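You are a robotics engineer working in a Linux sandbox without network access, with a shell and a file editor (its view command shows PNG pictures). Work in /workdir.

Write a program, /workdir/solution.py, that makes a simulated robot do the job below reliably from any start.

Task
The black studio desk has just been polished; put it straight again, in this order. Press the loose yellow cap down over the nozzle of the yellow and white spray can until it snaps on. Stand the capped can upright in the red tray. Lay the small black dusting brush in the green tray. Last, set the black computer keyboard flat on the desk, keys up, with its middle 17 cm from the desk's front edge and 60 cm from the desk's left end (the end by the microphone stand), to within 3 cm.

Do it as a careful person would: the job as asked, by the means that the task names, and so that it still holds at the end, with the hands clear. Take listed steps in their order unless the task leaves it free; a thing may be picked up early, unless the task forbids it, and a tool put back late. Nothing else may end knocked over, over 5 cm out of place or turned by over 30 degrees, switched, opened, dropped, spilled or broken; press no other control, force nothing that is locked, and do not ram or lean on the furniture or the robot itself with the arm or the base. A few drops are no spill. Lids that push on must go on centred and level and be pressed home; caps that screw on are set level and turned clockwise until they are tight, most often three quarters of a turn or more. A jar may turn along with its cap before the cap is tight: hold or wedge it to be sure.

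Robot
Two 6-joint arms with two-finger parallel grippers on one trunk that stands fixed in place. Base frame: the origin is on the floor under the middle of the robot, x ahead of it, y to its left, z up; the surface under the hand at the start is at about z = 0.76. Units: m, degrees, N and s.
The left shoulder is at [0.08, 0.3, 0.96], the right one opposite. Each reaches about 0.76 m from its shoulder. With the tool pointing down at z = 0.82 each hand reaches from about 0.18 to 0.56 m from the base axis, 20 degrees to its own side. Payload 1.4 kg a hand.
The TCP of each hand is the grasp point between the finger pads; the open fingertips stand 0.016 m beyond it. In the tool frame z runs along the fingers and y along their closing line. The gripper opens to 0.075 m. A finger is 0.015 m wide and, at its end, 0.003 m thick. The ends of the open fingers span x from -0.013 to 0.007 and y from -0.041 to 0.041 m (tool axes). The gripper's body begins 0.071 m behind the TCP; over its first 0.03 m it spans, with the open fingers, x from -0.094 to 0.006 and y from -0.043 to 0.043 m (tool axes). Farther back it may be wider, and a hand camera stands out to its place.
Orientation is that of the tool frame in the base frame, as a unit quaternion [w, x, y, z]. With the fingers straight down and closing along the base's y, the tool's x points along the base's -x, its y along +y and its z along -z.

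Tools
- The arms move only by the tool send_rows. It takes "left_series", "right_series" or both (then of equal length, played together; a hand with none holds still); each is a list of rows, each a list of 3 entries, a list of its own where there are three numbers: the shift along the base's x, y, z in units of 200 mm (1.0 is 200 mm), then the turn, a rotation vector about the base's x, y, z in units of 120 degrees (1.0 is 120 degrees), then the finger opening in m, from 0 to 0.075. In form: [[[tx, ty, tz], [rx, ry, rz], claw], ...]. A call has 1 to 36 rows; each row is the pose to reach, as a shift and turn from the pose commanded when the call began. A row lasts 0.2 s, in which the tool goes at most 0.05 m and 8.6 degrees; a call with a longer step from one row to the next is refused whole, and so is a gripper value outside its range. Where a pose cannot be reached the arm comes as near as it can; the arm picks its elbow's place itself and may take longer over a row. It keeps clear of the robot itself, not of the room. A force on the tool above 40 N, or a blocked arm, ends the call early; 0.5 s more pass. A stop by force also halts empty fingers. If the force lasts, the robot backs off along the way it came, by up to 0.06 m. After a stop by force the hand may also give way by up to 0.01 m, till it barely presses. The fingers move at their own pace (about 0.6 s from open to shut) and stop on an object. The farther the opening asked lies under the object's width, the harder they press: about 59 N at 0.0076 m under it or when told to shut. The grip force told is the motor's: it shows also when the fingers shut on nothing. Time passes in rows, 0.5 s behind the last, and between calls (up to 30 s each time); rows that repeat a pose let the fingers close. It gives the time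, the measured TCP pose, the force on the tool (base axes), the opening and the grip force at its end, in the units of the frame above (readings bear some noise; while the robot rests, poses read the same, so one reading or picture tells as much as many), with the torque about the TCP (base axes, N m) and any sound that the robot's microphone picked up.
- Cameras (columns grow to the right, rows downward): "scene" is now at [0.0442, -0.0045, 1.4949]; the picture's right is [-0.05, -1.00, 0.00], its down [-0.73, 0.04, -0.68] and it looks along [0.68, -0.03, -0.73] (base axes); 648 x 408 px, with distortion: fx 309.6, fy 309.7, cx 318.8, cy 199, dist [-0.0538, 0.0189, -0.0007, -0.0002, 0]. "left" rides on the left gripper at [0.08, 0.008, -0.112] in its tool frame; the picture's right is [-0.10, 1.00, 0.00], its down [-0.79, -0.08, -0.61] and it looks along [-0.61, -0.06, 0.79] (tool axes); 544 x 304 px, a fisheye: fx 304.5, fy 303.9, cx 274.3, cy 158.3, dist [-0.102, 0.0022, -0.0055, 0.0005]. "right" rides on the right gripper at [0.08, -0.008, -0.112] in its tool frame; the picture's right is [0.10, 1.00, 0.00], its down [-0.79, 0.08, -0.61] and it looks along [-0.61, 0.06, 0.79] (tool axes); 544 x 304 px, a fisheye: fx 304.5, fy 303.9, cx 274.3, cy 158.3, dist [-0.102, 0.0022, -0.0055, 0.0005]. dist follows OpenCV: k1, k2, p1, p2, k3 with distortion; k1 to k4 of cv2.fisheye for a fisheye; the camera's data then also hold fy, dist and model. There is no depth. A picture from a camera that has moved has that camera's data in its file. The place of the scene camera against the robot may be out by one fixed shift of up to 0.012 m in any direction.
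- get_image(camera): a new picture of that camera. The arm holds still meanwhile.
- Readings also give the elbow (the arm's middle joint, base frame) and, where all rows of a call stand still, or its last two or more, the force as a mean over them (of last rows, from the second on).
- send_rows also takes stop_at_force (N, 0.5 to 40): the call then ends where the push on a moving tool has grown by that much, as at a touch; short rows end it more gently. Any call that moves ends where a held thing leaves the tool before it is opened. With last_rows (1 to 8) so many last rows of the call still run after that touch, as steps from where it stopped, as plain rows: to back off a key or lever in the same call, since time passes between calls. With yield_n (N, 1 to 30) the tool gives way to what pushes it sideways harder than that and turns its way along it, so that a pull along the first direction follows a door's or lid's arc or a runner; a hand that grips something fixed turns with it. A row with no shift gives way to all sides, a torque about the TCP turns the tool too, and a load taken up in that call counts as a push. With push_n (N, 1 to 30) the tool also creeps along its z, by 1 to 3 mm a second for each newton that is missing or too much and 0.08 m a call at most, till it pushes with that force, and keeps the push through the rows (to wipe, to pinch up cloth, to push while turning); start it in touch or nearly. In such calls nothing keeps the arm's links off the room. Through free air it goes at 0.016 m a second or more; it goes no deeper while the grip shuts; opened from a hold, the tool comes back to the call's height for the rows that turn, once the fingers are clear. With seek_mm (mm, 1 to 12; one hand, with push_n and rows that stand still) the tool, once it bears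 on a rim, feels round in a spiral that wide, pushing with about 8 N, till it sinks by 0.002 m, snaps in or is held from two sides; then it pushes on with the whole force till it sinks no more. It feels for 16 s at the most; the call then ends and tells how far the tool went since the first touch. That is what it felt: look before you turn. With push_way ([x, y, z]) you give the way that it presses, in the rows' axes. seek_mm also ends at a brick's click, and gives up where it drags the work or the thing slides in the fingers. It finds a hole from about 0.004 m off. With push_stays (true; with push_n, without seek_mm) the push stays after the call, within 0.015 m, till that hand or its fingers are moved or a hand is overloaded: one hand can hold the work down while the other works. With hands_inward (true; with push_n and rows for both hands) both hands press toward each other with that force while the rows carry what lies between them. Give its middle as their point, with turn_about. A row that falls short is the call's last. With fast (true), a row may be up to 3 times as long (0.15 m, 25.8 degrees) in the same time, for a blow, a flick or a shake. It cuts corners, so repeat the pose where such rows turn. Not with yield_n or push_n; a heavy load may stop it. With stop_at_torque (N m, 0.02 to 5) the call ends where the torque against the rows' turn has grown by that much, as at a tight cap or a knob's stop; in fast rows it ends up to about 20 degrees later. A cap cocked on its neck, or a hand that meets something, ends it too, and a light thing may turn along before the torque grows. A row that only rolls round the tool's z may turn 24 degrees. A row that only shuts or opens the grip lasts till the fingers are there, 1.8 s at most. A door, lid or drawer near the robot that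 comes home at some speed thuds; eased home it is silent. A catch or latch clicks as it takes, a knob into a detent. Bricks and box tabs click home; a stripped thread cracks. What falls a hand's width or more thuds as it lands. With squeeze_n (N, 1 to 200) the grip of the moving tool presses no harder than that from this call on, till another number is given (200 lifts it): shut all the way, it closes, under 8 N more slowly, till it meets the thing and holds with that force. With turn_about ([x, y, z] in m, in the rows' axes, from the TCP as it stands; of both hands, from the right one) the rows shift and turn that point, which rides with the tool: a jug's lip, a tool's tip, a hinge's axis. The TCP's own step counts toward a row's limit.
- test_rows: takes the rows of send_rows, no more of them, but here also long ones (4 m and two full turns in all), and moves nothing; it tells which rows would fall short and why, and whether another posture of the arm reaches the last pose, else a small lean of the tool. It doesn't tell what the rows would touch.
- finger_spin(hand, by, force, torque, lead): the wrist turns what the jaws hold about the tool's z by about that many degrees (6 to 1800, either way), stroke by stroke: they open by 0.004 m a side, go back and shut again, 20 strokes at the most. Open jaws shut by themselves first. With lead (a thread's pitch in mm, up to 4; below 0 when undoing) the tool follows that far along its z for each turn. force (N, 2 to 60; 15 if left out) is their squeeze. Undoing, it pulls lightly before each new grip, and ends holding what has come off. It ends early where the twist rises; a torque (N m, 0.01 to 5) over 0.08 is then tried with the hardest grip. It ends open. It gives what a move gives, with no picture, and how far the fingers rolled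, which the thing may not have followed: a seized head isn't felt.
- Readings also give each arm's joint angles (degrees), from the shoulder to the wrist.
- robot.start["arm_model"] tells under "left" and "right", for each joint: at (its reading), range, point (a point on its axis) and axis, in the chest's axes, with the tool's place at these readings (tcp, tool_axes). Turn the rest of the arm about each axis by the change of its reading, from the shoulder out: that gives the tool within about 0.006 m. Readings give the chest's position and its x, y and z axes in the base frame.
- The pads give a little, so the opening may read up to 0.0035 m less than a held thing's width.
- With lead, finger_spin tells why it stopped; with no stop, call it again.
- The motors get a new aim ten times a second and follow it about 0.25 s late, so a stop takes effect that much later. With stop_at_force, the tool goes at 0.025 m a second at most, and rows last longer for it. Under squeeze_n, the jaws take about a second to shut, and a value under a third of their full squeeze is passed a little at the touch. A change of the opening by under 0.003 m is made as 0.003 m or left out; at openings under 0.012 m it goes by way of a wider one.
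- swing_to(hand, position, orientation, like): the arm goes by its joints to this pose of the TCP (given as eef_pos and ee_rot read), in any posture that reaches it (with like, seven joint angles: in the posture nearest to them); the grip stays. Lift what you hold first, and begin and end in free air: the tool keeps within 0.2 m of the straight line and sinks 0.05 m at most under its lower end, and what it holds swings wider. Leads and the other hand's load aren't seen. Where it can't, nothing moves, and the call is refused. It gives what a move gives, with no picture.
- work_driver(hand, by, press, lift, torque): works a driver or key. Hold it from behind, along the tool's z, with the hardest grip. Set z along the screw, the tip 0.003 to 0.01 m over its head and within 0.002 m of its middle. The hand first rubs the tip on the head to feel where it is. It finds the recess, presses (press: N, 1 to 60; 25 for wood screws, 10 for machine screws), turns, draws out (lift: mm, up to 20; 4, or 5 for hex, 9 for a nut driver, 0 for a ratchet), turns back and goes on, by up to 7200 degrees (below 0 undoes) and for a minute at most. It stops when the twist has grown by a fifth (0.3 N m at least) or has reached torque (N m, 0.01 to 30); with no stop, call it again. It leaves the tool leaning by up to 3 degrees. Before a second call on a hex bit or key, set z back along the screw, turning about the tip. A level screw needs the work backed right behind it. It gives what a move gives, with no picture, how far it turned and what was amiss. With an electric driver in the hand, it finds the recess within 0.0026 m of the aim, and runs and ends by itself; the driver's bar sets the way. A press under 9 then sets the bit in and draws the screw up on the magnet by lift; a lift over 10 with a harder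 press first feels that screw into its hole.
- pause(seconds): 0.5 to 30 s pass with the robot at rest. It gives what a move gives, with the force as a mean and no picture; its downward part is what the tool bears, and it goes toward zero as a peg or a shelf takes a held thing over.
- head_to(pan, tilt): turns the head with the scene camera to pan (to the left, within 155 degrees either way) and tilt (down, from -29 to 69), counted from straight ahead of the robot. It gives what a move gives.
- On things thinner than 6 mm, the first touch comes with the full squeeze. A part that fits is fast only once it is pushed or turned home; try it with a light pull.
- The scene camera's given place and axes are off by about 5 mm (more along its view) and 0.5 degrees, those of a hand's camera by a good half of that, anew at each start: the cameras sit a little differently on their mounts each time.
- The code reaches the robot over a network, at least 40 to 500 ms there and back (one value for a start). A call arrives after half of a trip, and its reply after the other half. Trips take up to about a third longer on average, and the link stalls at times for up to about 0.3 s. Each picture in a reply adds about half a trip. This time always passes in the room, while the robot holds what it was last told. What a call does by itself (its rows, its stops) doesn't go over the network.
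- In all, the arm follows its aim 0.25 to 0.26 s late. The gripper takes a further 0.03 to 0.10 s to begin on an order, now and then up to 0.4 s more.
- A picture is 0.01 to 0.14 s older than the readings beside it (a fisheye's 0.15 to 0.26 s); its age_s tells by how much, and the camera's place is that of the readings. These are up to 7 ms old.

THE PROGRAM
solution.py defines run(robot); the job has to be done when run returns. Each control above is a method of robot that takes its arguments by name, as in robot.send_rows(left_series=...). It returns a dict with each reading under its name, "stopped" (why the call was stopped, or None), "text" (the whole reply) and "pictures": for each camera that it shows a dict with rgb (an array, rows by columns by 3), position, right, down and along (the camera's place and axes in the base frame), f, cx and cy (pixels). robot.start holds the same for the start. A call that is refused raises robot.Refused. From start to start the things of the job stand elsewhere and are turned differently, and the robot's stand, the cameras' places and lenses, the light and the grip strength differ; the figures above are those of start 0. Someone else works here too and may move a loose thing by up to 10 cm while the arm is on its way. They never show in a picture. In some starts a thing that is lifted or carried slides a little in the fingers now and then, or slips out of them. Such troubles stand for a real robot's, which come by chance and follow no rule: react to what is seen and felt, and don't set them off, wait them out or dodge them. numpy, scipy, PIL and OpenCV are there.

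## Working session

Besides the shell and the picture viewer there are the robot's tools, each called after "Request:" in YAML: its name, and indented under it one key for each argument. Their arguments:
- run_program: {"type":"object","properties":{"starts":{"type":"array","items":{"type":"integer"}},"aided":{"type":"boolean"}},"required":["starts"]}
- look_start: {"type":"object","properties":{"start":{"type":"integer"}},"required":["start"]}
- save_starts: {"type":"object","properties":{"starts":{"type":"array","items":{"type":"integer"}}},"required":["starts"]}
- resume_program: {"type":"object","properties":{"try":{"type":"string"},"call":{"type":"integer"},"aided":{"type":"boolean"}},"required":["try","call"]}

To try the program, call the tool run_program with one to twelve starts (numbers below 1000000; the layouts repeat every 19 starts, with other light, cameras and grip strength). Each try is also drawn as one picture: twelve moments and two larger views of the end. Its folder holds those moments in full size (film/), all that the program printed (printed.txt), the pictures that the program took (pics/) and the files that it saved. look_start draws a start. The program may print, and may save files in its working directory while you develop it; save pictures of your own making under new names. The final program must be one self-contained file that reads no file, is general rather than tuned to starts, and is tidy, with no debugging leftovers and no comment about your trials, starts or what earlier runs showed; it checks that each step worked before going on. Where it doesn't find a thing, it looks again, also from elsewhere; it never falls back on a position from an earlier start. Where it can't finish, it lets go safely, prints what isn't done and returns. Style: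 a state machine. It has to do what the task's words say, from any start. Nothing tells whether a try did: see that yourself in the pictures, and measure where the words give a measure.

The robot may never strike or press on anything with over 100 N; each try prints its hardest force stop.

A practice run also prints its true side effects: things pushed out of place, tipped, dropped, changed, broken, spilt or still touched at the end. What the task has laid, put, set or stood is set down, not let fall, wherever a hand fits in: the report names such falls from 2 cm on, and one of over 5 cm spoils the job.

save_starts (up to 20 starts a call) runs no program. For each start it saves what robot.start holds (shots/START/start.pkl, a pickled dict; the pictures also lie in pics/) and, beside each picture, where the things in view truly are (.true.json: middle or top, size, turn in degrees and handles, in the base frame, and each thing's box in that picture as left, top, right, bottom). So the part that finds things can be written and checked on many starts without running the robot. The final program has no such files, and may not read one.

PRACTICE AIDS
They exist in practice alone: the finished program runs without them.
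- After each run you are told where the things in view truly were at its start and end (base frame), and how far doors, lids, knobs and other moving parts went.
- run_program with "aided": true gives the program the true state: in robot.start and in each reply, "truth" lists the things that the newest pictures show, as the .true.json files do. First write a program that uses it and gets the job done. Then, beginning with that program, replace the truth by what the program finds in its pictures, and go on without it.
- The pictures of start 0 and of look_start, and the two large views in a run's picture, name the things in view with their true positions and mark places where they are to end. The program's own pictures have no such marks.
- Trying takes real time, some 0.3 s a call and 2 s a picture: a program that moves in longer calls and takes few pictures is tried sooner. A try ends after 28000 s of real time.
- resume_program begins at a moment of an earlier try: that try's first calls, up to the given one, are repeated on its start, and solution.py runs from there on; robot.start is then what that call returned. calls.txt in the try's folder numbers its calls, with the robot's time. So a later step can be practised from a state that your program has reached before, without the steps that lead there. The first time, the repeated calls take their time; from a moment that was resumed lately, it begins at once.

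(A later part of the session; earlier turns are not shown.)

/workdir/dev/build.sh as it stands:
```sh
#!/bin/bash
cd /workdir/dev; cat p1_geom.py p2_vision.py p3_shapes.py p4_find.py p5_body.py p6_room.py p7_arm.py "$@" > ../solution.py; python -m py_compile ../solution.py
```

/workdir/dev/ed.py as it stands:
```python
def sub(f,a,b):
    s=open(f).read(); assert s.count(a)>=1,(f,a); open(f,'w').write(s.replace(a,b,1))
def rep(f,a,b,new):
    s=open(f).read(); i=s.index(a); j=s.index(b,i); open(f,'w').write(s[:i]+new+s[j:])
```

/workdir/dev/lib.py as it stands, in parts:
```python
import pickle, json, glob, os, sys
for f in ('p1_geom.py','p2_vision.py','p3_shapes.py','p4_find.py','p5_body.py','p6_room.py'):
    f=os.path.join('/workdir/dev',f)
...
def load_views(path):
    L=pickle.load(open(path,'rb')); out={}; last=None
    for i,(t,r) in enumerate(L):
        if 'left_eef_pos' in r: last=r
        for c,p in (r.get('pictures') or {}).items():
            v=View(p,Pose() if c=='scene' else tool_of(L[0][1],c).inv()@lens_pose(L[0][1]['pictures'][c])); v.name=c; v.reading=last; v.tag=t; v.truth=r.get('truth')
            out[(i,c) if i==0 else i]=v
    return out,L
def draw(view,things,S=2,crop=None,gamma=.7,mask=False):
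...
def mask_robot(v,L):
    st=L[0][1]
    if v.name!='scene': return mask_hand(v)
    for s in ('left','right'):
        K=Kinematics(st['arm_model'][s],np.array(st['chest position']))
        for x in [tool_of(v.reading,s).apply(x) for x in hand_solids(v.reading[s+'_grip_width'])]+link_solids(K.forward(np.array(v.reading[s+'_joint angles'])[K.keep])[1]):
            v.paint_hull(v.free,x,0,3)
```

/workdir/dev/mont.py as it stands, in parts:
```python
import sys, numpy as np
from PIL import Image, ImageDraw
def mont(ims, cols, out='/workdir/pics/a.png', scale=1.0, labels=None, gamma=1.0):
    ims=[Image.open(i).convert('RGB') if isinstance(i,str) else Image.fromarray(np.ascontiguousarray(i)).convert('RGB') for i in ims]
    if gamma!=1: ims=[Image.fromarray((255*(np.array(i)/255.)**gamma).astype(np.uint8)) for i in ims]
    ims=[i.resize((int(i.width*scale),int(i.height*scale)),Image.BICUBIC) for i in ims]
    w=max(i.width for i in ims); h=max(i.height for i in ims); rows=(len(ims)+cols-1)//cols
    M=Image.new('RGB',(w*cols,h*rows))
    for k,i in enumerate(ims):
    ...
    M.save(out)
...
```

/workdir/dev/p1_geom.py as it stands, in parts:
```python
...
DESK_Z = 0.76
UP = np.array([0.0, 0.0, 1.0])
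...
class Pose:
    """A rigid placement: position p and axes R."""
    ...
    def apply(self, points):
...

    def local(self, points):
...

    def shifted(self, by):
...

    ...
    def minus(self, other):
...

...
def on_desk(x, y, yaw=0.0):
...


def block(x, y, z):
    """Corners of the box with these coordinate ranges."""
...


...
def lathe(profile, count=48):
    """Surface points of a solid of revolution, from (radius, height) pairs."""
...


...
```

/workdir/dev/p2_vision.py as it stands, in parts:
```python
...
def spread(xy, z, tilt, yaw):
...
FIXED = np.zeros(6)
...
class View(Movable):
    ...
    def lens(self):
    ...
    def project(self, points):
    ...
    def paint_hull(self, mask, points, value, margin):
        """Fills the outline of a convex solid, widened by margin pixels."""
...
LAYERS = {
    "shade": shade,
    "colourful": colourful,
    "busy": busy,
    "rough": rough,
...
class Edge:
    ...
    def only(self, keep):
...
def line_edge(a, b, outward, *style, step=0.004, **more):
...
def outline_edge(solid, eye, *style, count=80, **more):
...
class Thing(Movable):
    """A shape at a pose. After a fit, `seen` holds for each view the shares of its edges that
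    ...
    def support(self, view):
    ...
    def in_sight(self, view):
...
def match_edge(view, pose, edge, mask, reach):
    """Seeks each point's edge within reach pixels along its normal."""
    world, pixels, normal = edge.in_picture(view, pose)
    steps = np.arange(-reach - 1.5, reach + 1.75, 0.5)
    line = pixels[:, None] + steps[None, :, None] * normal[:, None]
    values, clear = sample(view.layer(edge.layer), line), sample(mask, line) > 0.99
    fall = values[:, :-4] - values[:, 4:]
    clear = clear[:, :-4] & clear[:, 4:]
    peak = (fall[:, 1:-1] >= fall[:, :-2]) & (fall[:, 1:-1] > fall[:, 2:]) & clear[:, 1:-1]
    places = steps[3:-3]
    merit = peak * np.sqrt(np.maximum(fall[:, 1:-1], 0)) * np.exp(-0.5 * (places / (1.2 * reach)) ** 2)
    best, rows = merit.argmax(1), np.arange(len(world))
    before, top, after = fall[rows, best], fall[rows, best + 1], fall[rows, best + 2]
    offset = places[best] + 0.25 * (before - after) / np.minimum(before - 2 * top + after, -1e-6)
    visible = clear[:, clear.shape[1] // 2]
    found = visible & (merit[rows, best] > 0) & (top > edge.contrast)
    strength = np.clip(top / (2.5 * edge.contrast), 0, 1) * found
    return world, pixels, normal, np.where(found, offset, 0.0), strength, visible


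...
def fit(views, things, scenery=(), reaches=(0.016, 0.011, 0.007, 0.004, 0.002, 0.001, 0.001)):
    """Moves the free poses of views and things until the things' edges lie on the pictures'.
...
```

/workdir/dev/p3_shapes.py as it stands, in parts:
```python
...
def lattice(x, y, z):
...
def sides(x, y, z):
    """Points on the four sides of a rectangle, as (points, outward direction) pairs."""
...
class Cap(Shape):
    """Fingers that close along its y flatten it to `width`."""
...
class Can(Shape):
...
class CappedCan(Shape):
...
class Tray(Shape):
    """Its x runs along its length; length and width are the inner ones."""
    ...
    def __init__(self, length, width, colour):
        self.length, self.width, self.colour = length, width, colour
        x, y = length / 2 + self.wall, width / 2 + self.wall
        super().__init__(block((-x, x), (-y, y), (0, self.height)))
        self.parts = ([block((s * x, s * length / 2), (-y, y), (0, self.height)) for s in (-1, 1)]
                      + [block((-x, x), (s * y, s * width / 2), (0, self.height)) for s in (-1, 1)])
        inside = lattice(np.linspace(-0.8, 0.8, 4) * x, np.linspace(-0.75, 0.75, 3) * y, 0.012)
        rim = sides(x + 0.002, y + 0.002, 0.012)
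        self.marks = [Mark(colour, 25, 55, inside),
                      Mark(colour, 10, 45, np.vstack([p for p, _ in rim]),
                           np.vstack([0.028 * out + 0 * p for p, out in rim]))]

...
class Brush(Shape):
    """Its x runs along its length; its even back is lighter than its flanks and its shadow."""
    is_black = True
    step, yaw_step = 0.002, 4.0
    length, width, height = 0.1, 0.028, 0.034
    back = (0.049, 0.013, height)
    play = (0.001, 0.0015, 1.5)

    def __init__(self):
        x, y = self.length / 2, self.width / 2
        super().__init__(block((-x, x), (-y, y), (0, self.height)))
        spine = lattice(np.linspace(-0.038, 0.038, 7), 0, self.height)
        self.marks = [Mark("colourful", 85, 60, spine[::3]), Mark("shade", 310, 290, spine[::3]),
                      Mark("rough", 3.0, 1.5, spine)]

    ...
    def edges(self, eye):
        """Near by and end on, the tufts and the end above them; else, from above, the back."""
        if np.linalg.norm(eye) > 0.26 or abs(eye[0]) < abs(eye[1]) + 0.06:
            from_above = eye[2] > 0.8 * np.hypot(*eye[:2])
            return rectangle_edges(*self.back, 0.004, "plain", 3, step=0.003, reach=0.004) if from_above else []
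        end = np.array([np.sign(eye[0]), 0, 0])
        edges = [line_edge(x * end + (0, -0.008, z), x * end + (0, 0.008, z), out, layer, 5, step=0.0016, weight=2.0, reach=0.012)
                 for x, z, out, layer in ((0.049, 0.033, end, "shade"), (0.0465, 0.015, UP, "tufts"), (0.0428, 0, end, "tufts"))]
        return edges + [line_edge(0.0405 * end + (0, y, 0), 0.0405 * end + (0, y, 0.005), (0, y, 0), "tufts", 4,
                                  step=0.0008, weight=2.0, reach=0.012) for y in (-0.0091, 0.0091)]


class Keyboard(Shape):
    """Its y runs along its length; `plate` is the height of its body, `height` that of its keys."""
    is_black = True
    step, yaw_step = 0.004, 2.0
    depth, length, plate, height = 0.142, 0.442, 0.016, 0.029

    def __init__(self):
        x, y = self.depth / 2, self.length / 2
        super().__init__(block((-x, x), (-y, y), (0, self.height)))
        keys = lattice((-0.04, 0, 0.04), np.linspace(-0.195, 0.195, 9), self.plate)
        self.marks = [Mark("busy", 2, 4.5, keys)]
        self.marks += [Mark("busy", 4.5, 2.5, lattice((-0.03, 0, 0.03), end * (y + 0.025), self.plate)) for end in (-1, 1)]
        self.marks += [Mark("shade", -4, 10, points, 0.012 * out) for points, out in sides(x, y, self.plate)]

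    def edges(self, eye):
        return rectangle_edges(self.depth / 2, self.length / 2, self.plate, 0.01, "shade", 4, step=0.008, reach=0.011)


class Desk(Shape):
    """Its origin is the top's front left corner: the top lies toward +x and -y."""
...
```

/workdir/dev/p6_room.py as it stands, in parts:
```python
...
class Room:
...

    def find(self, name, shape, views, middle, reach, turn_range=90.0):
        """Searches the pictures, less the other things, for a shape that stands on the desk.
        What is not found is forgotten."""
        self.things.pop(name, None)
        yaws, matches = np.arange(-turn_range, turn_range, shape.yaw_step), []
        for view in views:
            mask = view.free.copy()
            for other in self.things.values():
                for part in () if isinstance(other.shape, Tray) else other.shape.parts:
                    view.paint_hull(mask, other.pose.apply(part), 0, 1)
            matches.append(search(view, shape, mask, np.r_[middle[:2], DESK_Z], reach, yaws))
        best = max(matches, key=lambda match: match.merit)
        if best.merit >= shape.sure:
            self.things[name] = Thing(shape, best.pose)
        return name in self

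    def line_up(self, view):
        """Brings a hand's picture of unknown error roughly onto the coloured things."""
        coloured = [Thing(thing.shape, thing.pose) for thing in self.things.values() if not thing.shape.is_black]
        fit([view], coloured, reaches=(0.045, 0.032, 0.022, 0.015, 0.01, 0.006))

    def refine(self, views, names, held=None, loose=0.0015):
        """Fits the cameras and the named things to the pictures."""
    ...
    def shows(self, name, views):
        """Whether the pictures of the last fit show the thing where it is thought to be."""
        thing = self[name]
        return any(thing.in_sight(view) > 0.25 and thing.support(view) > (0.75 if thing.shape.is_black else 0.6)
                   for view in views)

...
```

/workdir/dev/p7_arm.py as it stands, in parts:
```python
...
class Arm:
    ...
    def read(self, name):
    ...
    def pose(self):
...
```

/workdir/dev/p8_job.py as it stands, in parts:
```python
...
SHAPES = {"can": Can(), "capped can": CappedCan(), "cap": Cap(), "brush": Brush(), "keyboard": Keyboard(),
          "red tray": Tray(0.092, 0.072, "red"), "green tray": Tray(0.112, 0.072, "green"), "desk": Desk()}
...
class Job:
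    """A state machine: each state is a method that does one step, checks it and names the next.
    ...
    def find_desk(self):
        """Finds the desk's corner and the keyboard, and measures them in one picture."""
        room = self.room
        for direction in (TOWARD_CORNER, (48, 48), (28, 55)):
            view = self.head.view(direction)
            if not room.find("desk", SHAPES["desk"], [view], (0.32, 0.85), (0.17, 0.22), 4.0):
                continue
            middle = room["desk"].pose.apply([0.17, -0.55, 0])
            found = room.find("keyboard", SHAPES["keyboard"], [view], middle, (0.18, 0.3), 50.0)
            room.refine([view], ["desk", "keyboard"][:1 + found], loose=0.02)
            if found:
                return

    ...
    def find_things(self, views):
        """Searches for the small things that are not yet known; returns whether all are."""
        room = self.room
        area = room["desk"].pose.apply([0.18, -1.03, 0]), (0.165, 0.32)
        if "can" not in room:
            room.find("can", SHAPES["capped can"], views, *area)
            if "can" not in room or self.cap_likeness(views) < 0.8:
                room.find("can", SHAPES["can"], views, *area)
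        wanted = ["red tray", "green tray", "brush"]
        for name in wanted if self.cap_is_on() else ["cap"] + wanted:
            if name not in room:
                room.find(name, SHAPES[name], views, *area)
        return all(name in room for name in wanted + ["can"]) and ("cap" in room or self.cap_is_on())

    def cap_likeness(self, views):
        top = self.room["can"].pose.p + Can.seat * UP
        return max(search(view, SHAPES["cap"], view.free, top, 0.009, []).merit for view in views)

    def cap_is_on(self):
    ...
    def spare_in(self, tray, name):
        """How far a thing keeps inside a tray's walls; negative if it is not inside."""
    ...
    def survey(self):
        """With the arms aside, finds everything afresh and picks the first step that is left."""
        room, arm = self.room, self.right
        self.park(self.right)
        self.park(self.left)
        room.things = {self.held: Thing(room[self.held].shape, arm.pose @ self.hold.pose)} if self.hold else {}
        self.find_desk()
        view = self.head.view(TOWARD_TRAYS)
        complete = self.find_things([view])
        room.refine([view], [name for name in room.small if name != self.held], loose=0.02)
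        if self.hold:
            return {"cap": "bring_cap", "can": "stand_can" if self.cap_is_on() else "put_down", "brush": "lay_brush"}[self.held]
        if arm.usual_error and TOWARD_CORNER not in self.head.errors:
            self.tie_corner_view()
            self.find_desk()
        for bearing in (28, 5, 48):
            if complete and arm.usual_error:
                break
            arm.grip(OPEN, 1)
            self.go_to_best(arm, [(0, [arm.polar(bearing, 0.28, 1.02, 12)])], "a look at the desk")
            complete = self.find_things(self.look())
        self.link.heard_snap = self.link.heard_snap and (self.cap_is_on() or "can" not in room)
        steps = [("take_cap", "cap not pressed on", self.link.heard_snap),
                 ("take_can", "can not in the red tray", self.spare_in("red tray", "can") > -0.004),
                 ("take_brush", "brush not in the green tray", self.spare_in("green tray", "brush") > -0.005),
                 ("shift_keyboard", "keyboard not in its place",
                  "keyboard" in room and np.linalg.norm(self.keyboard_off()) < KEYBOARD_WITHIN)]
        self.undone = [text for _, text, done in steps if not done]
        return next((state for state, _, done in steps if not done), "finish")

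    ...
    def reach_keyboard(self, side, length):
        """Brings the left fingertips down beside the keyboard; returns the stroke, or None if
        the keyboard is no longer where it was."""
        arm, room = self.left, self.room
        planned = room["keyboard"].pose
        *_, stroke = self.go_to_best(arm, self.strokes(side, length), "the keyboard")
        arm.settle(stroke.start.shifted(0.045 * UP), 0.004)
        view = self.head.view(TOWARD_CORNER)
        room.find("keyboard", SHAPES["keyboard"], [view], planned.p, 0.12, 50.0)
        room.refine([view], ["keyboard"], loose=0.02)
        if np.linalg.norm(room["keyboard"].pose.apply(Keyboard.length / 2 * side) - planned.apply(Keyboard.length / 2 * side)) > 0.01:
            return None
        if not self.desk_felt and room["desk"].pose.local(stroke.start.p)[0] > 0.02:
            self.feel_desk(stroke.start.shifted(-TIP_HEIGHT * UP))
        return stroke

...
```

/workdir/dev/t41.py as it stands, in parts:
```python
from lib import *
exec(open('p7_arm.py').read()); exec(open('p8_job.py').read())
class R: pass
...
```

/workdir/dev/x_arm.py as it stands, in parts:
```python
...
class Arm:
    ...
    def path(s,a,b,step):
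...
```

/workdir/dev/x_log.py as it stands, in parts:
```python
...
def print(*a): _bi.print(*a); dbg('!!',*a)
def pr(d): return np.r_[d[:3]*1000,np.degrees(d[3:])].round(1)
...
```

```bash
cd /workdir/dev; cat > t44.py <<'E'
# crops of the brush in hand views
import sys
sys.argv=['x','018_start3']
from lib import *
import importlib
def load(run):
    d=glob.glob(f'/workdir/runs/{run}*')[0]
    V,L=load_views(d+'/log.pkl'); S=pickle.load(open(d+'/state.pkl','rb')); return V,L,S
SH={'Can':Can(),'CappedCan':CappedCan(),'Cap':Cap(),'Brush':Brush(),'Keyboard':Keyboard(),'Desk':Desk()}
def things_of(st):
    return {n:Thing(SH[k] if k!='Tray' else Tray(0.092,0.072,'red') if n[0]=='r' else Tray(0.112,0.072,'green'),Pose(p,R)) for n,(k,p,R) in st[3].items()}
def views_of(V,L,st):
    i=st[0]; idx=[k for k in V if not isinstance(k,tuple) and k<=i][-len(st[2]):]
    vs=[V[k] for k in idx]
    for v,(p,R) in zip(vs,st[2]):
        v.pose=Pose(p,R); mask_robot(v,L)
    return vs
def brush_looks(run):
    V,L,S=load(run); out=[]
    for st in S:
        T=things_of(st)
        if 'brush' not in T: continue
        vs=views_of(V,L,st); h=vs[1]
        if np.linalg.norm(T['brush'].pose.local(h.lens.p))<0.27 and abs(h.pose.local(T['brush'].pose.p)[1])<0.03: out.append((st[0],vs,T))
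    return out
def crop(v,T,w=56,S=3,gamma=.55,marks=True):
    c=v.project(T['brush'].pose.apply([0,0,0.02])); e=T['brush'].pose.local(v.lens.p)
    c=v.project(T['brush'].pose.apply([np.sign(e[0])*0.035,0,0.025]))
    x0=int(np.clip(c[0]-w,0,544-2*w)); y0=int(np.clip(c[1]-w*1.3,0,304-2.6*w))
    return draw(v,[T['brush']] if marks else [],S=S,crop=(x0,y0,x0+2*w,y0+int(2.6*w)),gamma=gamma)
if __name__=='__main__':
    rows=[]
    for run in ('018_start3','018_start4','018_start5','018_start6'):
        lk=brush_looks(run); print(run,[(i,(T['brush'].pose.local(vs[1].lens.p)*1000).round().tolist()) for i,vs,T in lk])
        rows.append(np.hstack([crop(vs[1],T,w=50,S=2,marks=False)[:258,:200] for i,vs,T in (lk[:5]+lk[-1:])]))
    cv2.imwrite('/workdir/pics/a.png',np.vstack(rows)[...,::-1])
E
python t44.py
```

```text
018_start3 [(134, [178.0, 9.0, 119.0]), (138, [140.0, 7.0, 108.0]), (141, [123.0, 8.0, 84.0]), (145, [-123.0, -7.0, 84.0]), (149, [-124.0, -4.0, 82.0]), (155, [-123.0, -4.0, 83.0]), (188, [-190.0, -4.0, 119.0])]
018_start4 [(35, [-18.0, -38.0, 202.0]), (126, [-169.0, -9.0, 115.0]), (131, [-139.0, -10.0, 111.0]), (134, [-126.0, -9.0, 80.0]), (138, [-125.0, -9.0, 81.0]), (142, [-127.0, -5.0, 85.0]), (146, [-127.0, -6.0, 85.0])]
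018_start5 [(20, [14.0, -14.0, 217.0]), (24, [25.0, 7.0, 197.0]), (27, [37.0, 27.0, 178.0]), (31, [34.0, 22.0, 190.0]), (136, [-166.0, -16.0, 120.0]), (140, [-151.0, -5.0, 106.0]), (144, [-127.0, -8.0, 83.0]), (148, [-127.0, -7.0, 83.0]), (152, [-117.0, -18.0, 82.0]), (156, [-119.0, -18.0, 83.0]), (159, [-119.0, -18.0, 83.0])]
018_start6 [(20, [33.0, 24.0, 231.0]), (23, [48.0, 41.0, 197.0]), (26, [61.0, 55.0, 174.0]), (30, [60.0, 54.0, 190.0]), (128, [-151.0, -9.0, 147.0]), (132, [-126.0, -7.0, 133.0]), (135, [-113.0, -8.0, 107.0]), (139, [-114.0, -8.0, 105.0]), (143, [-113.0, -9.0, 105.0]), (146, [-112.0, -10.0, 106.0])]
```

View /workdir/pics/a.png

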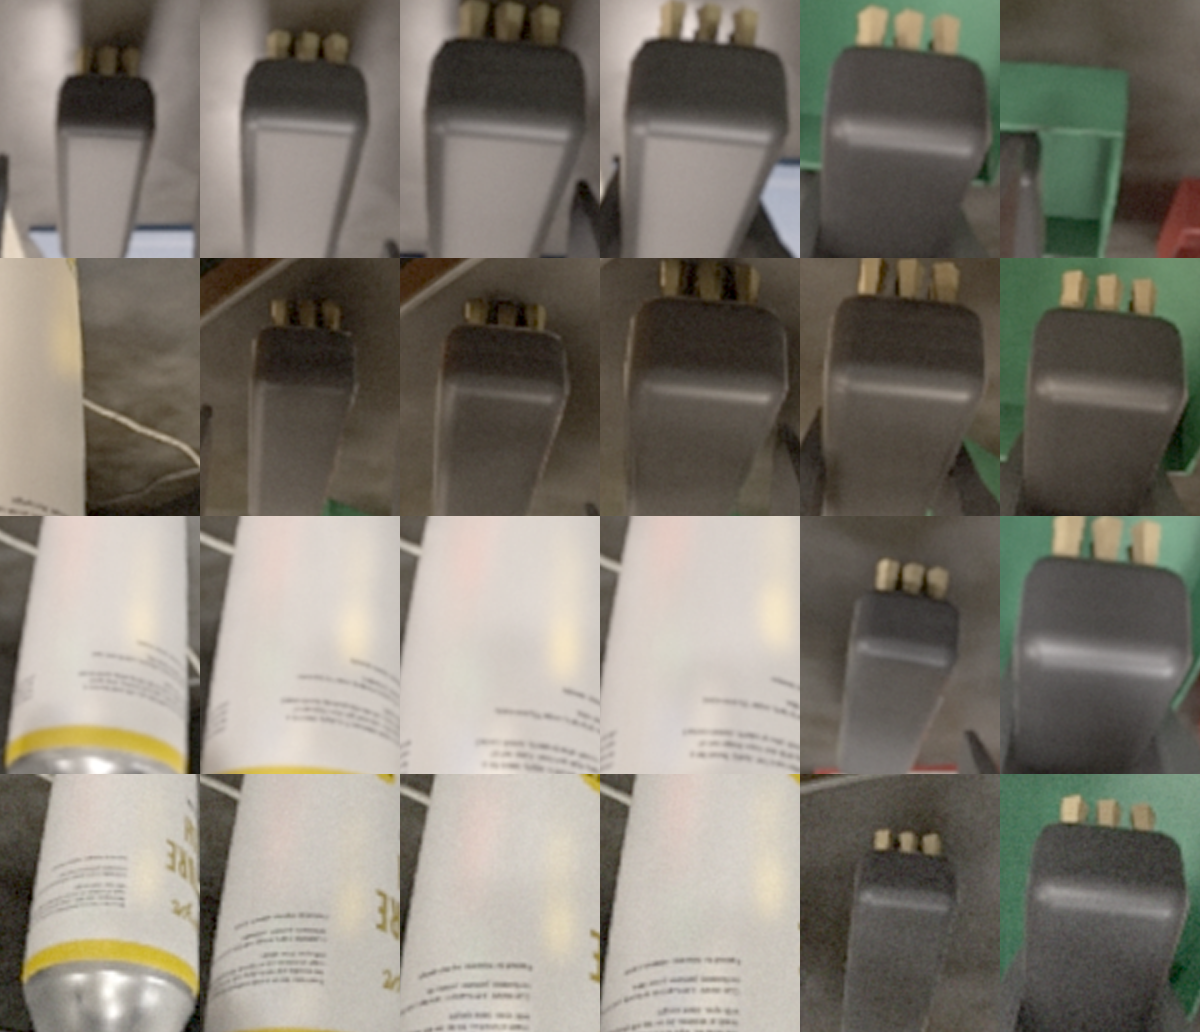

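```bash
cd /workdir/dev; cat > t45.py <<'E'
from ed import *
sub('p2_vision.py','''    "shade": shade,
''','''    "shade": shade,
    "any": lambda r, g, b: cv2.GaussianBlur(35 * np.log(np.dstack([r, g, b]) + 8), (0, 0), 1.0),
''')
sub('p2_vision.py','''    fall = values[:, :-4] - values[:, 4:]
''','''    fall = values[:, :-4] - values[:, 4:]
    if fall.ndim > 2:
        fall = np.linalg.norm(fall, axis=2)
''')
rep('p3_shapes.py','''        end = np.array([np.sign(eye[0]), 0, 0])''','''

class Keyboard''','''        end = np.array([np.sign(eye[0]), 0, 0])
        outline = outline_edge(self.stock, eye, "any", 2.5, count=70, reach=0.008)
        return [line_edge(0.049 * end + (0, -0.009, 0.033), 0.049 * end + (0, 0.009, 0.033), end, "shade", 5,
                          step=0.001, weight=1.5, reach=0.012),
                outline.only(outline.points @ end > 0.015)]
''')
sub('p3_shapes.py','''        spine = lattice(''','''        ball = lathe([(0.003 * np.cos(a), 0.003 * np.sin(a)) for a in np.radians(np.arange(-90, 91, 30))], 12)
        inner = block((0.003 - x, x - 0.003), (0.003 - y, y - 0.003), (self.bristles + 0.003, self.height - 0.003))
        self.stock = np.vstack([corner + ball for corner in inner])
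        spine = lattice(''')
sub('p3_shapes.py','''    length, width, height = 0.1, 0.028, 0.034
''','''    length, width, height, bristles = 0.1, 0.028, 0.034, 0.016
''')
E
python t45.py; cat > t46.py <<'E'
from t44 import *
rows=[]
for run in ('018_start3','018_start4','018_start5','018_start6'):
    lk=[x for x in brush_looks(run) if abs(x[2]['brush'].pose.local(x[1][1].lens.p)[0])>0.1][:6]; row=[]
    for i,vs,T in lk:
        h=vs[1]; b=T['brush']; p0=b.pose; b.prior=p0; b.spread=spread(0.004,0.0005,0.5,3); h.spread=FIXED
        fit([h],[b]); out=f'{run} {i} d {pr(b.pose.minus(p0))} sup {b.support(h):.2f} vis {b.in_sight(h):.2f} |'
        row.append(crop(h,T,w=60,S=1.67)[:258,:200]); p1=b.pose
        for d in ([0,.04,0],[0,-.04,0],[0.03,0,0],[-0.03,0,0],[0.02,.02,0]):
            b.pose=b.prior=p1.shifted(p1.R@d); b.spread=spread(0.0015,0,0,1.5); fit([h],[b]); out+=f' {b.support(h):.2f}'
        b.pose=p1
        print(out)
    rows.append(np.hstack(row))
cv2.imwrite('/workdir/pics/a.png',np.vstack(rows)[...,::-1])
E
python t46.py
```

```text
018_start3 134 d [ 1.7 -0.1  0.   0.   0.   0.5] sup 0.71 vis 1.00 | 0.51 0.12 0.47 0.47 0.28
018_start3 138 d [ 1.6 -0.1 -0.   0.   0.   0.6] sup 0.78 vis 1.00 | 0.68 0.24 0.46 0.45 0.24
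018_start3 141 d [ 1.6  0.5  0.1  0.2 -0.   0.5] sup 0.83 vis 0.93 | 0.84 0.18 0.42 0.54 0.25
018_start3 145 d [-1.6  0.4  0.1  0.1 -0.  -0.2] sup 0.86 vis 0.88 | 0.41 0.85 0.45 0.46 0.07
018_start3 149 d [ 0.4  2.2 -0.1 -0.1 -0.2  0.5] sup 0.79 vis 0.91 | 0.38 0.19 0.57 0.44 0.45
018_start3 155 d [ 1.  -0.2 -0.2 -0.  -0.3  0.2] sup 0.71 vis 0.89 | 0.64 0.29 0.45 0.62 0.31
018_start4 126 d [ 0.5 -0.  -0.1 -0.1 -0.1  1.2] sup 0.76 vis 1.00 | 0.26 0.31 0.42 0.63 0.42
018_start4 131 d [-0.  -0.3 -0.1 -0.1 -0.1  0.3] sup 0.80 vis 1.00 | 0.08 0.42 0.65 0.12 0.48
018_start4 134 d [ 0.7  1.   0.   0.1  0.  -0.7] sup 0.90 vis 0.91 | 0.16 0.42 0.61 0.25 0.38
018_start4 138 d [ 0.6  0.8  0.   0.   0.  -0.6] sup 0.74 vis 0.88 | 0.30 0.25 0.52 0.27 0.27
018_start4 142 d [ 0.9  1.8 -0.1 -0.  -0.2 -0.3] sup 0.77 vis 0.91 | 0.38 0.29 0.50 0.38 0.39
018_start4 146 d [ 0.8 -0.7 -0.1  0.  -0.1 -0.5] sup 0.75 vis 0.89 | 0.58 0.45 0.42 0.32 0.34
018_start5 136 d [-0.6 -1.4 -0.   0.  -0.  -0.2] sup 0.80 vis 1.00 | 0.06 0.10 0.55 0.36 0.26
018_start5 140 d [ 0.   0.7  0.1 -0.   0.1  1. ] sup 0.91 vis 1.00 | 0.08 0.10 0.50 0.44 0.08
018_start5 144 d [-0.1  0.3  0.1  0.   0.  -0.1] sup 0.98 vis 0.91 | 0.20 0.18 0.44 0.35 0.21
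018_start5 148 d [ 0.1 -0.4  0.   0.1  0.  -0.9] sup 0.91 vis 0.81 | 0.42 0.15 0.41 0.36 0.18
018_start5 152 d [ 1.5  1.   0.  -0.1  0.1  1.2] sup 0.78 vis 0.79 | 0.62 0.24 0.44 0.37 0.42
018_start5 156 d [ 2.8 -0.8 -0.1  0.1 -0.1 -1.2] sup 0.89 vis 0.73 | 0.78 0.24 0.41 0.83 0.37
018_start6 128 d [ 0.3 -0.1  0.  -0.  -0.  -0.7] sup 0.86 vis 1.00 | 0.21 0.55 0.55 0.60 0.27
018_start6 132 d [ 1.3 -0.2 -0.1 -0.  -0.1  0.9] sup 0.92 vis 1.00 | 0.27 0.31 0.55 0.53 0.50
018_start6 135 d [ 0.9 -0.5  0.1  0.   0.1 -0.7] sup 0.86 vis 0.94 | 0.24 0.55 0.73 0.48 0.38
018_start6 139 d [ 0.9 -0.6 -0.1 -0.1 -0.2 -0.4] sup 0.94 vis 0.87 | 0.29 0.60 0.55 0.42 0.33
018_start6 143 d [ 1.6  0.2 -0.1 -0.  -0.2 -0.8] sup 0.91 vis 0.87 | 0.76 0.49 0.45 0.65 0.73
018_start6 146 d [ 1.6  0.7 -0.  -0.  -0.1  0.5] sup 0.87 vis 0.89 | 0.71 0.44 0.58 0.93 0.57
```

View /workdir/pics/a.png

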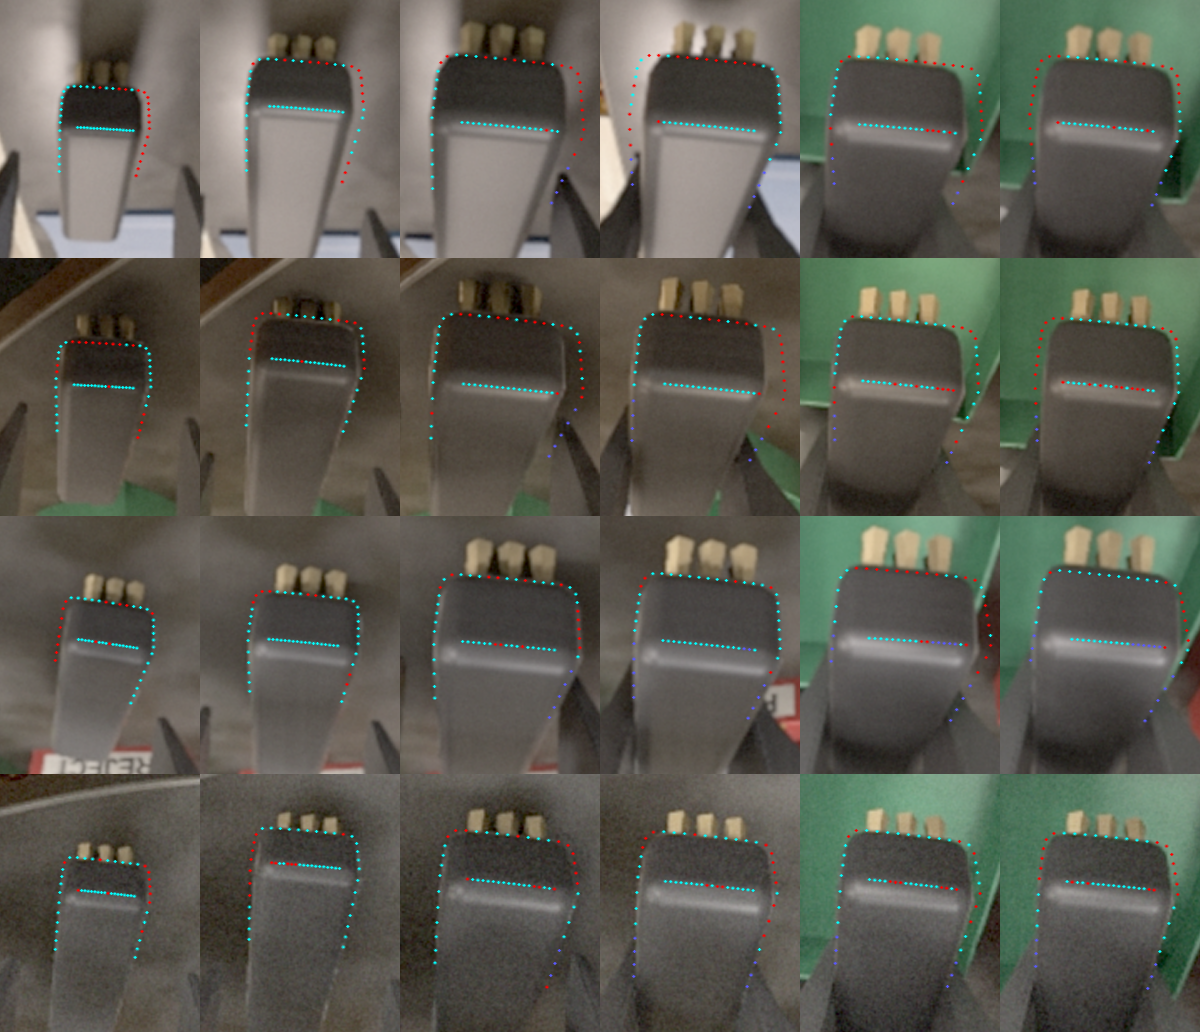

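```bash
cd /workdir/dev; python - <<'E'
import json,glob
for s in range(19):
    T=json.load(open(glob.glob(f'/workdir/shots/{s}/pics/*scene*.true.json')[0]))['things']
    print(s,[(t['name'][:8],t.get('size')) for t in T if t['name'] in('dusting brush','lid','computer keyboard','furniture polish can')])
E
for s in 3 4 5 6; do d=$(ls -d ../runs/018_start$s); grep -A3 '== lay_brush' $d/log.txt | grep -o 'w[0-9.]*' | head -1; done
```

```text
0 [('furnitur', [0.057, 0.057, 0.195]), ('dusting ', [0.1, 0.028, 0.034]), ('computer', [0.442, 0.142, 0.016])]
1 [('furnitur', [0.057, 0.057, 0.195]), ('dusting ', [0.1, 0.028, 0.034]), ('computer', [0.442, 0.142, 0.016])]
2 [('furnitur', [0.057, 0.057, 0.195]), ('dusting ', [0.1, 0.028, 0.034]), ('computer', [0.442, 0.142, 0.016])]
3 [('furnitur', [0.057, 0.057, 0.195]), ('dusting ', [0.1, 0.028, 0.034]), ('computer', [0.442, 0.142, 0.016])]
4 [('furnitur', [0.057, 0.057, 0.195]), ('dusting ', [0.1, 0.028, 0.034]), ('computer', [0.442, 0.142, 0.016])]
5 [('furnitur', [0.057, 0.057, 0.195]), ('dusting ', [0.1, 0.028, 0.034]), ('computer', [0.442, 0.142, 0.016])]
6 [('furnitur', [0.057, 0.057, 0.195]), ('dusting ', [0.1, 0.028, 0.034]), ('computer', [0.442, 0.142, 0.016])]
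7 [('furnitur', [0.057, 0.057, 0.195]), ('dusting ', [0.1, 0.028, 0.034]), ('computer', [0.442, 0.142, 0.016])]
8 [('furnitur', [0.057, 0.057, 0.195]), ('dusting ', [0.1, 0.028, 0.034]), ('computer', [0.442, 0.142, 0.016])]
9 [('furnitur', [0.057, 0.057, 0.195]), ('dusting ', [0.1, 0.028, 0.034]), ('computer', [0.442, 0.142, 0.016])]
10 [('furnitur', [0.057, 0.057, 0.195]), ('dusting ', [0.1, 0.028, 0.034]), ('computer', [0.442, 0.142, 0.016])]
11 [('furnitur', [0.057, 0.057, 0.195]), ('dusting ', [0.1, 0.028, 0.034]), ('computer', [0.442, 0.142, 0.016])]
12 [('furnitur', [0.057, 0.057, 0.195]), ('dusting ', [0.1, 0.028, 0.034]), ('computer', [0.442, 0.142, 0.016])]
13 [('furnitur', [0.057, 0.057, 0.195]), ('dusting ', [0.1, 0.028, 0.034]), ('computer', [0.442, 0.142, 0.016])]
14 [('furnitur', [0.057, 0.057, 0.195]), ('dusting ', [0.1, 0.028, 0.034]), ('computer', [0.442, 0.142, 0.016])]
15 [('furnitur', [0.057, 0.057, 0.195]), ('dusting ', [0.1, 0.028, 0.034]), ('computer', [0.442, 0.142, 0.016])]
16 [('furnitur', [0.057, 0.057, 0.195]), ('dusting ', [0.1, 0.028, 0.034]), ('computer', [0.442, 0.142, 0.016])]
17 [('furnitur', [0.057, 0.057, 0.195]), ('dusting ', [0.1, 0.028, 0.034]), ('computer', [0.442, 0.142, 0.016])]
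18 [('furnitur', [0.057, 0.057, 0.195]), ('dusting ', [0.1, 0.028, 0.034]), ('computer', [0.442, 0.142, 0.016])]
w27.5
w27.5
w27.7
w27.5
```

```bash
cd /workdir/dev; python - <<'E'
from ed import *
sub('p3_shapes.py',"inner = block((0.003 - x, x - 0.003), (0.003 - y, y - 0.003), (self.bristles + 0.003, self.height - 0.003))","inner = block((-0.047, 0.047), (-0.0098, 0.0098), (0.0195, 0.031))")
sub('p3_shapes.py',"length, width, height, bristles = 0.1, 0.028, 0.034, 0.016","length, width, height = 0.1, 0.028, 0.034")
sub('p3_shapes.py','''line_edge(0.049 * end + (0, -0.009, 0.033), 0.049 * end + (0, 0.009, 0.033), end, "shade", 5,''','''line_edge(0.0495 * end + (0, -0.008, 0.0325), 0.0495 * end + (0, 0.008, 0.0325), end, "shade", 4,''')
E
python t46.py
```

```text
018_start3 134 d [ 0.8 -1.1  0.1  0.1 -0.   0.9] sup 0.87 vis 1.00 | 0.64 0.06 0.50 0.49 0.19
018_start3 138 d [ 0.7 -1.   0.1  0.1 -0.   1.1] sup 0.85 vis 1.00 | 0.58 0.32 0.53 0.55 0.29
018_start3 141 d [ 0.2 -1.7 -0.2 -0.1 -0.   0.7] sup 0.98 vis 1.00 | 0.77 0.18 0.51 0.52 0.39
018_start3 145 d [-0.1 -0.9  0.1  0.1 -0.  -0.1] sup 0.91 vis 0.84 | 0.45 0.84 0.47 0.51 0.16
018_start3 149 d [ 0.6  0.2  0.  -0.   0.1 -0.4] sup 0.90 vis 0.86 | 0.57 0.22 0.55 0.42 0.57
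018_start3 155 d [ 0.2  0.2  0.2 -0.   0.3 -0.5] sup 0.88 vis 0.86 | 0.67 0.33 0.52 0.53 0.33
018_start4 126 d [-0.3 -1.5  0.1  0.1  0.1 -0.2] sup 0.79 vis 1.00 | 0.38 0.30 0.47 0.63 0.37
018_start4 131 d [ 0.9 -0.5  0.1  0.   0.   0.8] sup 1.00 vis 1.00 | 0.13 0.46 0.48 0.24 0.39
018_start4 134 d [ 0.4 -1.7 -0.1 -0.  -0.  -1.4] sup 0.92 vis 0.93 | 0.24 0.43 0.65 0.36 0.26
018_start4 138 d [-0.  -1.3  0.1  0.1  0.1 -0.1] sup 0.93 vis 0.82 | 0.29 0.33 0.48 0.43 0.40
018_start4 142 d [ 0.6 -0.1 -0.3  0.  -0.4  0. ] sup 0.90 vis 0.87 | 0.52 0.29 0.44 0.19 0.42
018_start4 146 d [-0.   0.   0.   0.   0.1 -0.8] sup 0.90 vis 0.87 | 0.71 0.45 0.45 0.37 0.51
018_start5 136 d [ 0.1 -1.5  0.1  0.1  0.1 -1.5] sup 0.86 vis 1.00 | 0.00 0.16 0.52 0.38 0.19
018_start5 140 d [ 1.6  0.8  0.1 -0.   0.   0.4] sup 0.87 vis 1.00 | 0.13 0.12 0.50 0.57 0.18
018_start5 144 d [-0.7 -0.7  0.   0.1  0.1  0. ] sup 0.78 vis 0.98 | 0.19 0.33 0.32 0.40 0.16
018_start5 148 d [ 2.4  0.5  0.   0.  -0.  -0.4] sup 0.88 vis 0.77 | 0.39 0.12 0.48 0.50 0.49
018_start5 152 d [ 1.3 -1.   0.4 -0.   0.5  0. ] sup 0.95 vis 0.73 | 0.52 0.37 0.43 0.33 0.56
018_start5 156 d [ 1.9 -0.5  0.1 -0.   0.1  0.1] sup 0.90 vis 0.80 | 0.69 0.20 0.46 0.88 0.41
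018_start6 128 d [ 0.2 -1.6  0.   0.1  0.1 -0.8] sup 0.84 vis 1.00 | 0.24 0.38 0.53 0.42 0.38
018_start6 132 d [ 0.4 -1.9 -0.   0.   0.1 -1.1] sup 0.86 vis 1.00 | 0.33 0.37 0.59 0.60 0.52
018_start6 135 d [ 1.2 -1.7  0.1  0.   0.1 -0.4] sup 0.90 vis 1.00 | 0.46 0.72 0.66 0.50 0.34
018_start6 139 d [ 0.3 -0.6  0.1  0.1  0.2 -0.5] sup 0.98 vis 0.85 | 0.34 0.58 0.44 0.52 0.48
018_start6 143 d [ 0.9 -0.1  0.1  0.   0.1  0.1] sup 0.95 vis 0.86 | 0.78 0.51 0.70 0.75 0.74
018_start6 146 d [ 1.  -0.2  0.1 -0.   0.   0. ] sup 0.93 vis 0.86 | 0.72 0.51 0.61 0.85 0.61
```

```bash
cd /workdir/dev; python - <<'E'
from ed import *
rep('p6_room.py','    def find(self','    def line_up','''    def find(self, name, shape, views, middle, reach, turn_range=90.0):
        """Searches the pictures, less the other things, for an upright shape within reach and
        turn_range of the pose `middle`. What is not found is forgotten."""
        self.things.pop(name, None)
        yaws, matches = middle.yaw + np.arange(-turn_range, turn_range, shape.yaw_step), []
        beside_trays = shape.is_black and middle.p[2] < DESK_Z + Tray.floor / 2
        for view in views:
            mask = view.free.copy()
            for other in self.things.values():
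                for part in other.shape.parts if beside_trays or not isinstance(other.shape, Tray) else ():
                    view.paint_hull(mask, other.pose.apply(part), 0, 1)
            matches.append(search(view, shape, mask, middle.p, reach, yaws))
        best = max(matches, key=lambda match: match.merit)
        if best.merit >= shape.sure:
            self.things[name] = Thing(shape, best.pose)
        return name in self

''')
sub('p6_room.py','(0.75 if thing.shape.is_black else 0.6)','(0.7 if thing.shape.is_black else 0.6)')
sub('p3_shapes.py','''        inside = lattice(np.linspace(-0.8, 0.8, 4) * x, np.linspace(-0.75, 0.75, 3) * y, 0.012)
''','''        inside = np.vstack([points for points, _ in sides(x - 0.008, y - 0.008, 0.012)])
''')
sub('p8_job.py','''[view], (0.32, 0.85), (0.17, 0.22), 4.0)''','''[view], on_desk(0.32, 0.85), (0.17, 0.22), 4.0)''')
sub('p8_job.py','''room["desk"].pose.apply([0.17, -0.55, 0])''','''room["desk"].pose @ Pose([0.17, -0.55, 0])''')
sub('p8_job.py','''[view], planned.p, 0.12, 50.0)''','''[view], planned, 0.12, 40.0)''')
rep('p8_job.py','''        area = room["desk"].pose.apply([0.18''','''    def cap_likeness''','''        area = room["desk"].pose @ Pose([0.18, -1.03, 0]), (0.165, 0.32)
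        if "can" not in room:
            room.find("can", SHAPES["capped can"], views, *area)
            if "can" not in room or self.cap_likeness(views) < 0.8:
                room.find("can", SHAPES["can"], views, *area)
        wanted = ["cap", "red tray", "green tray", "brush"][self.cap_is_on():]
        for name in wanted:
            if name == "brush" and name not in room and "green tray" in room:
                room.find(name, SHAPES[name], views, room["green tray"].pose.shifted(Tray.floor * UP), 0.024, 32.0)
            if name not in room:
                room.find(name, SHAPES[name], views, *area)
        if self.held != "can" and self.spare_in("red tray", "can") > -0.008:
            room["can"].pose.p[2] = DESK_Z + Tray.floor
        return all(name in room for name in ["can"] + wanted)

''')
sub('p8_job.py','''self.spare_in("red tray", "can") > -0.004''','''self.spare_in("red tray", "can") > -0.008''')
E
cat > t47.py <<'E'
# survey on all recorded head views toward the trays that follow a view of the corner
from lib import *
exec(open('p7_arm.py').read()); exec(open('p8_job.py').read())
class R: pass
def surveys(d):
    V,L=load_views(d+'/log.pkl'); r=R(); r.start=L[0][1]; idx=[k for k in V if not isinstance(k,tuple)]
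    for a,b in zip(idx,idx[1:]):
        if V[a].name=='scene'==V[b].name and V[a].lens.R[1,2]>0.2 and V[b].lens.R[1,2]<0:
            j=Job(r); va,vb=V[a],V[b]
            for v in (va,vb): mask_robot(v,L); v.spread=spread(0.012,0.008,.7,.6)
            j.head.view=lambda d,v=va: v
            j.find_desk(); yield b,j,vb
if __name__=='__main__':
  merits={}
  _s=search
  def search(view,shape,*a):
    m=_s(view,shape,*a); merits.setdefault(type(shape).__name__+getattr(shape,'colour',''),[]).append(round(m.merit,2)); return m
  for run in sys.argv[1:]:
    for d in sorted(glob.glob(f'/workdir/runs/{run}*')):
      if not os.path.exists(d+'/log.pkl'): continue
      for b,j,v in surveys(d):
        merits.clear()
        try: ok=j.find_things([v])
        except Trouble as t: print(d,b,t); continue
        j.room.refine([v],j.room.small,loose=.02)
        print(d[14:],b,ok,{k:v for k,v in merits.items() if k[0] in 'TB'},'spare %.4f %.4f'%(j.spare_in('red tray','can'),j.spare_in('green tray','brush')),(j.room['brush'].pose.p*1000).round() if 'brush' in j.room else None,flush=True)
E
time python t47.py 018 013
```

```text
018_start3 10 True {} spare -0.1110 -0.0999 [ 398. -320.  760.]
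018_start3 48 True {} spare -0.1190 -0.1007 [ 399. -321.  760.]
018_start3 56 False {} spare -1.0000 -1.0000 None
018_start3 129 True {} spare 0.0015 -0.1001 [ 399. -323.  760.]
018_start3 168 True {} spare 0.0018 0.0054 [ 538. -298.  763.]
018_start3 194 True {} spare 0.0015 0.0051 [ 538. -299.  763.]
018_start3 238 True {} spare 0.0007 0.0053 [ 538. -299.  763.]
018_start3 243 True {} spare 0.0014 0.0048 [ 538. -299.  763.]
018_start3 270 True {} spare 0.0022 0.0053 [ 538. -298.  763.]
018_start3 302 True {} spare 0.0017 0.0054 [ 538. -298.  763.]
018_start4 10 True {} spare -0.0973 -0.1237 [ 292. -247.  760.]
018_start4 47 True {} spare -0.0944 -0.1238 [ 292. -246.  760.]
018_start4 55 False {} spare -1.0000 -1.0000 None
018_start4 121 True {} spare 0.0078 -0.1231 [ 293. -247.  760.]
018_start4 158 True {} spare 0.0041 0.0026 [ 431. -341.  763.]
018_start4 198 True {} spare 0.0082 0.0031 [ 431. -342.  763.]
018_start4 224 True {} spare 0.0069 0.0030 [ 432. -341.  763.]
018_start5 10 True {} spare -0.0966 -0.1573 [ 343. -139.  760.]
018_start5 47 True {} spare -0.1145 -0.1576 [ 343. -139.  760.]
018_start5 55 False {} spare -1.0000 -1.0000 None
018_start5 131 True {} spare 0.0062 -0.1556 [ 343. -140.  760.]
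018_start5 171 True {} spare 0.0065 0.0050 [ 440. -297.  763.]
018_start5 203 True {} spare 0.0073 0.0048 [ 441. -297.  763.]
018_start5 221 True {} spare 0.0067 0.0051 [ 440. -296.  763.]
018_start5 257 True {} spare 0.0059 0.0044 [ 439. -296.  763.]
018_start5 279 True {} spare 0.0065 0.0051 [ 440. -297.  763.]
018_start6 10 True {} spare -0.1128 -0.1391 [ 315. -157.  760.]
018_start6 46 True {} spare -0.0887 -0.1385 [ 315. -157.  760.]
018_start6 54 False {} spare -1.0000 -1.0000 None
018_start6 122 True {} spare 0.0047 -0.1378 [ 315. -160.  760.]
018_start6 158 True {} spare 0.0044 0.0015 [ 424. -308.  763.]
018_start6 170 True {} spare 0.0052 0.0013 [ 423. -308.  763.]
018_start6 187 True {} spare 0.0044 0.0022 [ 424. -308.  763.]
018_start6 199 True {} spare 0.0044 0.0031 [ 425. -307.  763.]
018_start6 211 True {} spare 0.0052 0.0011 [ 423. -309.  763.]
018_start6 228 True {} spare 0.0047 0.0008 [ 423. -309.  763.]
018_start6 249 True {} spare 0.0050 0.0022 [ 423. -308.  763.]
018_start6 266 True {} spare 0.0044 0.0011 [ 424. -308.  763.]
013_start1 10 True {} spare -0.0766 -0.1376 [ 334. -289.  760.]
013_start1 87 True {} spare 0.0021 -0.1377 [ 333. -290.  760.]
013_start1 98 True {} spare 0.0024 -0.1283 [ 412. -228.  760.]
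013_start1 138 False {} spare 0.0014 -1.0000 None
013_start1 152 False {} spare 0.0014 -1.0000 None
013_start1 179 True {} spare 0.0030 -0.0004 [ 483. -349.  763.]
013_start1 213 True {} spare 0.0019 -0.0010 [ 483. -348.  763.]
013_start1 227 True {} spare 0.0025 -0.0002 [ 483. -349.  763.]
013_start1 241 True {} spare 0.0023 -0.0010 [ 484. -350.  763.]
013_start1 255 True {} spare 0.0014 -0.0009 [ 483. -347.  763.]
013_start1 269 True {} spare 0.0025 -0.0005 [ 483. -349.  763.]
013_start1 283 True {} spare 0.0026 -0.0004 [ 483. -350.  763.]
013_start1 297 True {} spare 0.0022 -0.0002 [ 483. -349.  763.]
013_start1 311 True {} spare 0.0029 -0.0004 [ 483. -350.  763.]
013_start2 10 True {} spare -0.1114 -0.1282 [ 372. -372.  760.]
013_start3 10 True {} spare -0.1108 -0.0999 [ 397. -320.  760.]
013_start3 66 True {} spare -0.1088 -0.0998 [ 399. -321.  760.]
013_start3 104 True {} spare -0.1095 -0.1003 [ 396. -320.  760.]
013_start3 131 False {} spare -0.1078 -0.0997 [ 398. -321.  760.]
013_start3 136 False {} spare -0.1086 -0.0990 [ 398. -321.  760.]
013_start3 141 False {} spare -0.1081 -0.0994 [ 397. -320.  760.]
013_start3 156 True {} spare -0.1084 -0.0988 [ 397. -321.  760.]
013_start3 182 False {} spare -0.1080 -0.0991 [ 398. -321.  760.]
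013_start3 193 False {} spare -0.1089 -0.0991 [ 398. -321.  760.]
013_start3 198 False {} spare -0.1093 -0.0992 [ 398. -321.  760.]
013_start4 10 True {} spare -0.0970 -0.1228 [ 293. -247.  760.]
013_start4 91 True {} spare 0.0077 -0.1233 [ 293. -248.  760.]
013_start4 102 True {} spare 0.0055 -0.1232 [ 293. -247.  760.]
013_start4 113 True {} spare 0.0062 -0.1238 [ 292. -246.  760.]
013_start4 124 True {} spare 0.0050 -0.1224 [ 294. -248.  760.]
013_start4 135 True {} spare 0.0054 -0.1230 [ 294. -248.  760.]
013_start4 146 True {} spare 0.0081 -0.1217 [ 293. -248.  760.]
013_start4 157 True {} spare 0.0054 -0.1223 [ 294. -248.  760.]
013_start4 168 True {} spare 0.0060 -0.1227 [ 294. -249.  760.]
013_start4 179 True {} spare 0.0056 -0.1225 [ 293. -248.  760.]
real	4m3.353s
user	3m21.980s
sys	0m8.450s
```

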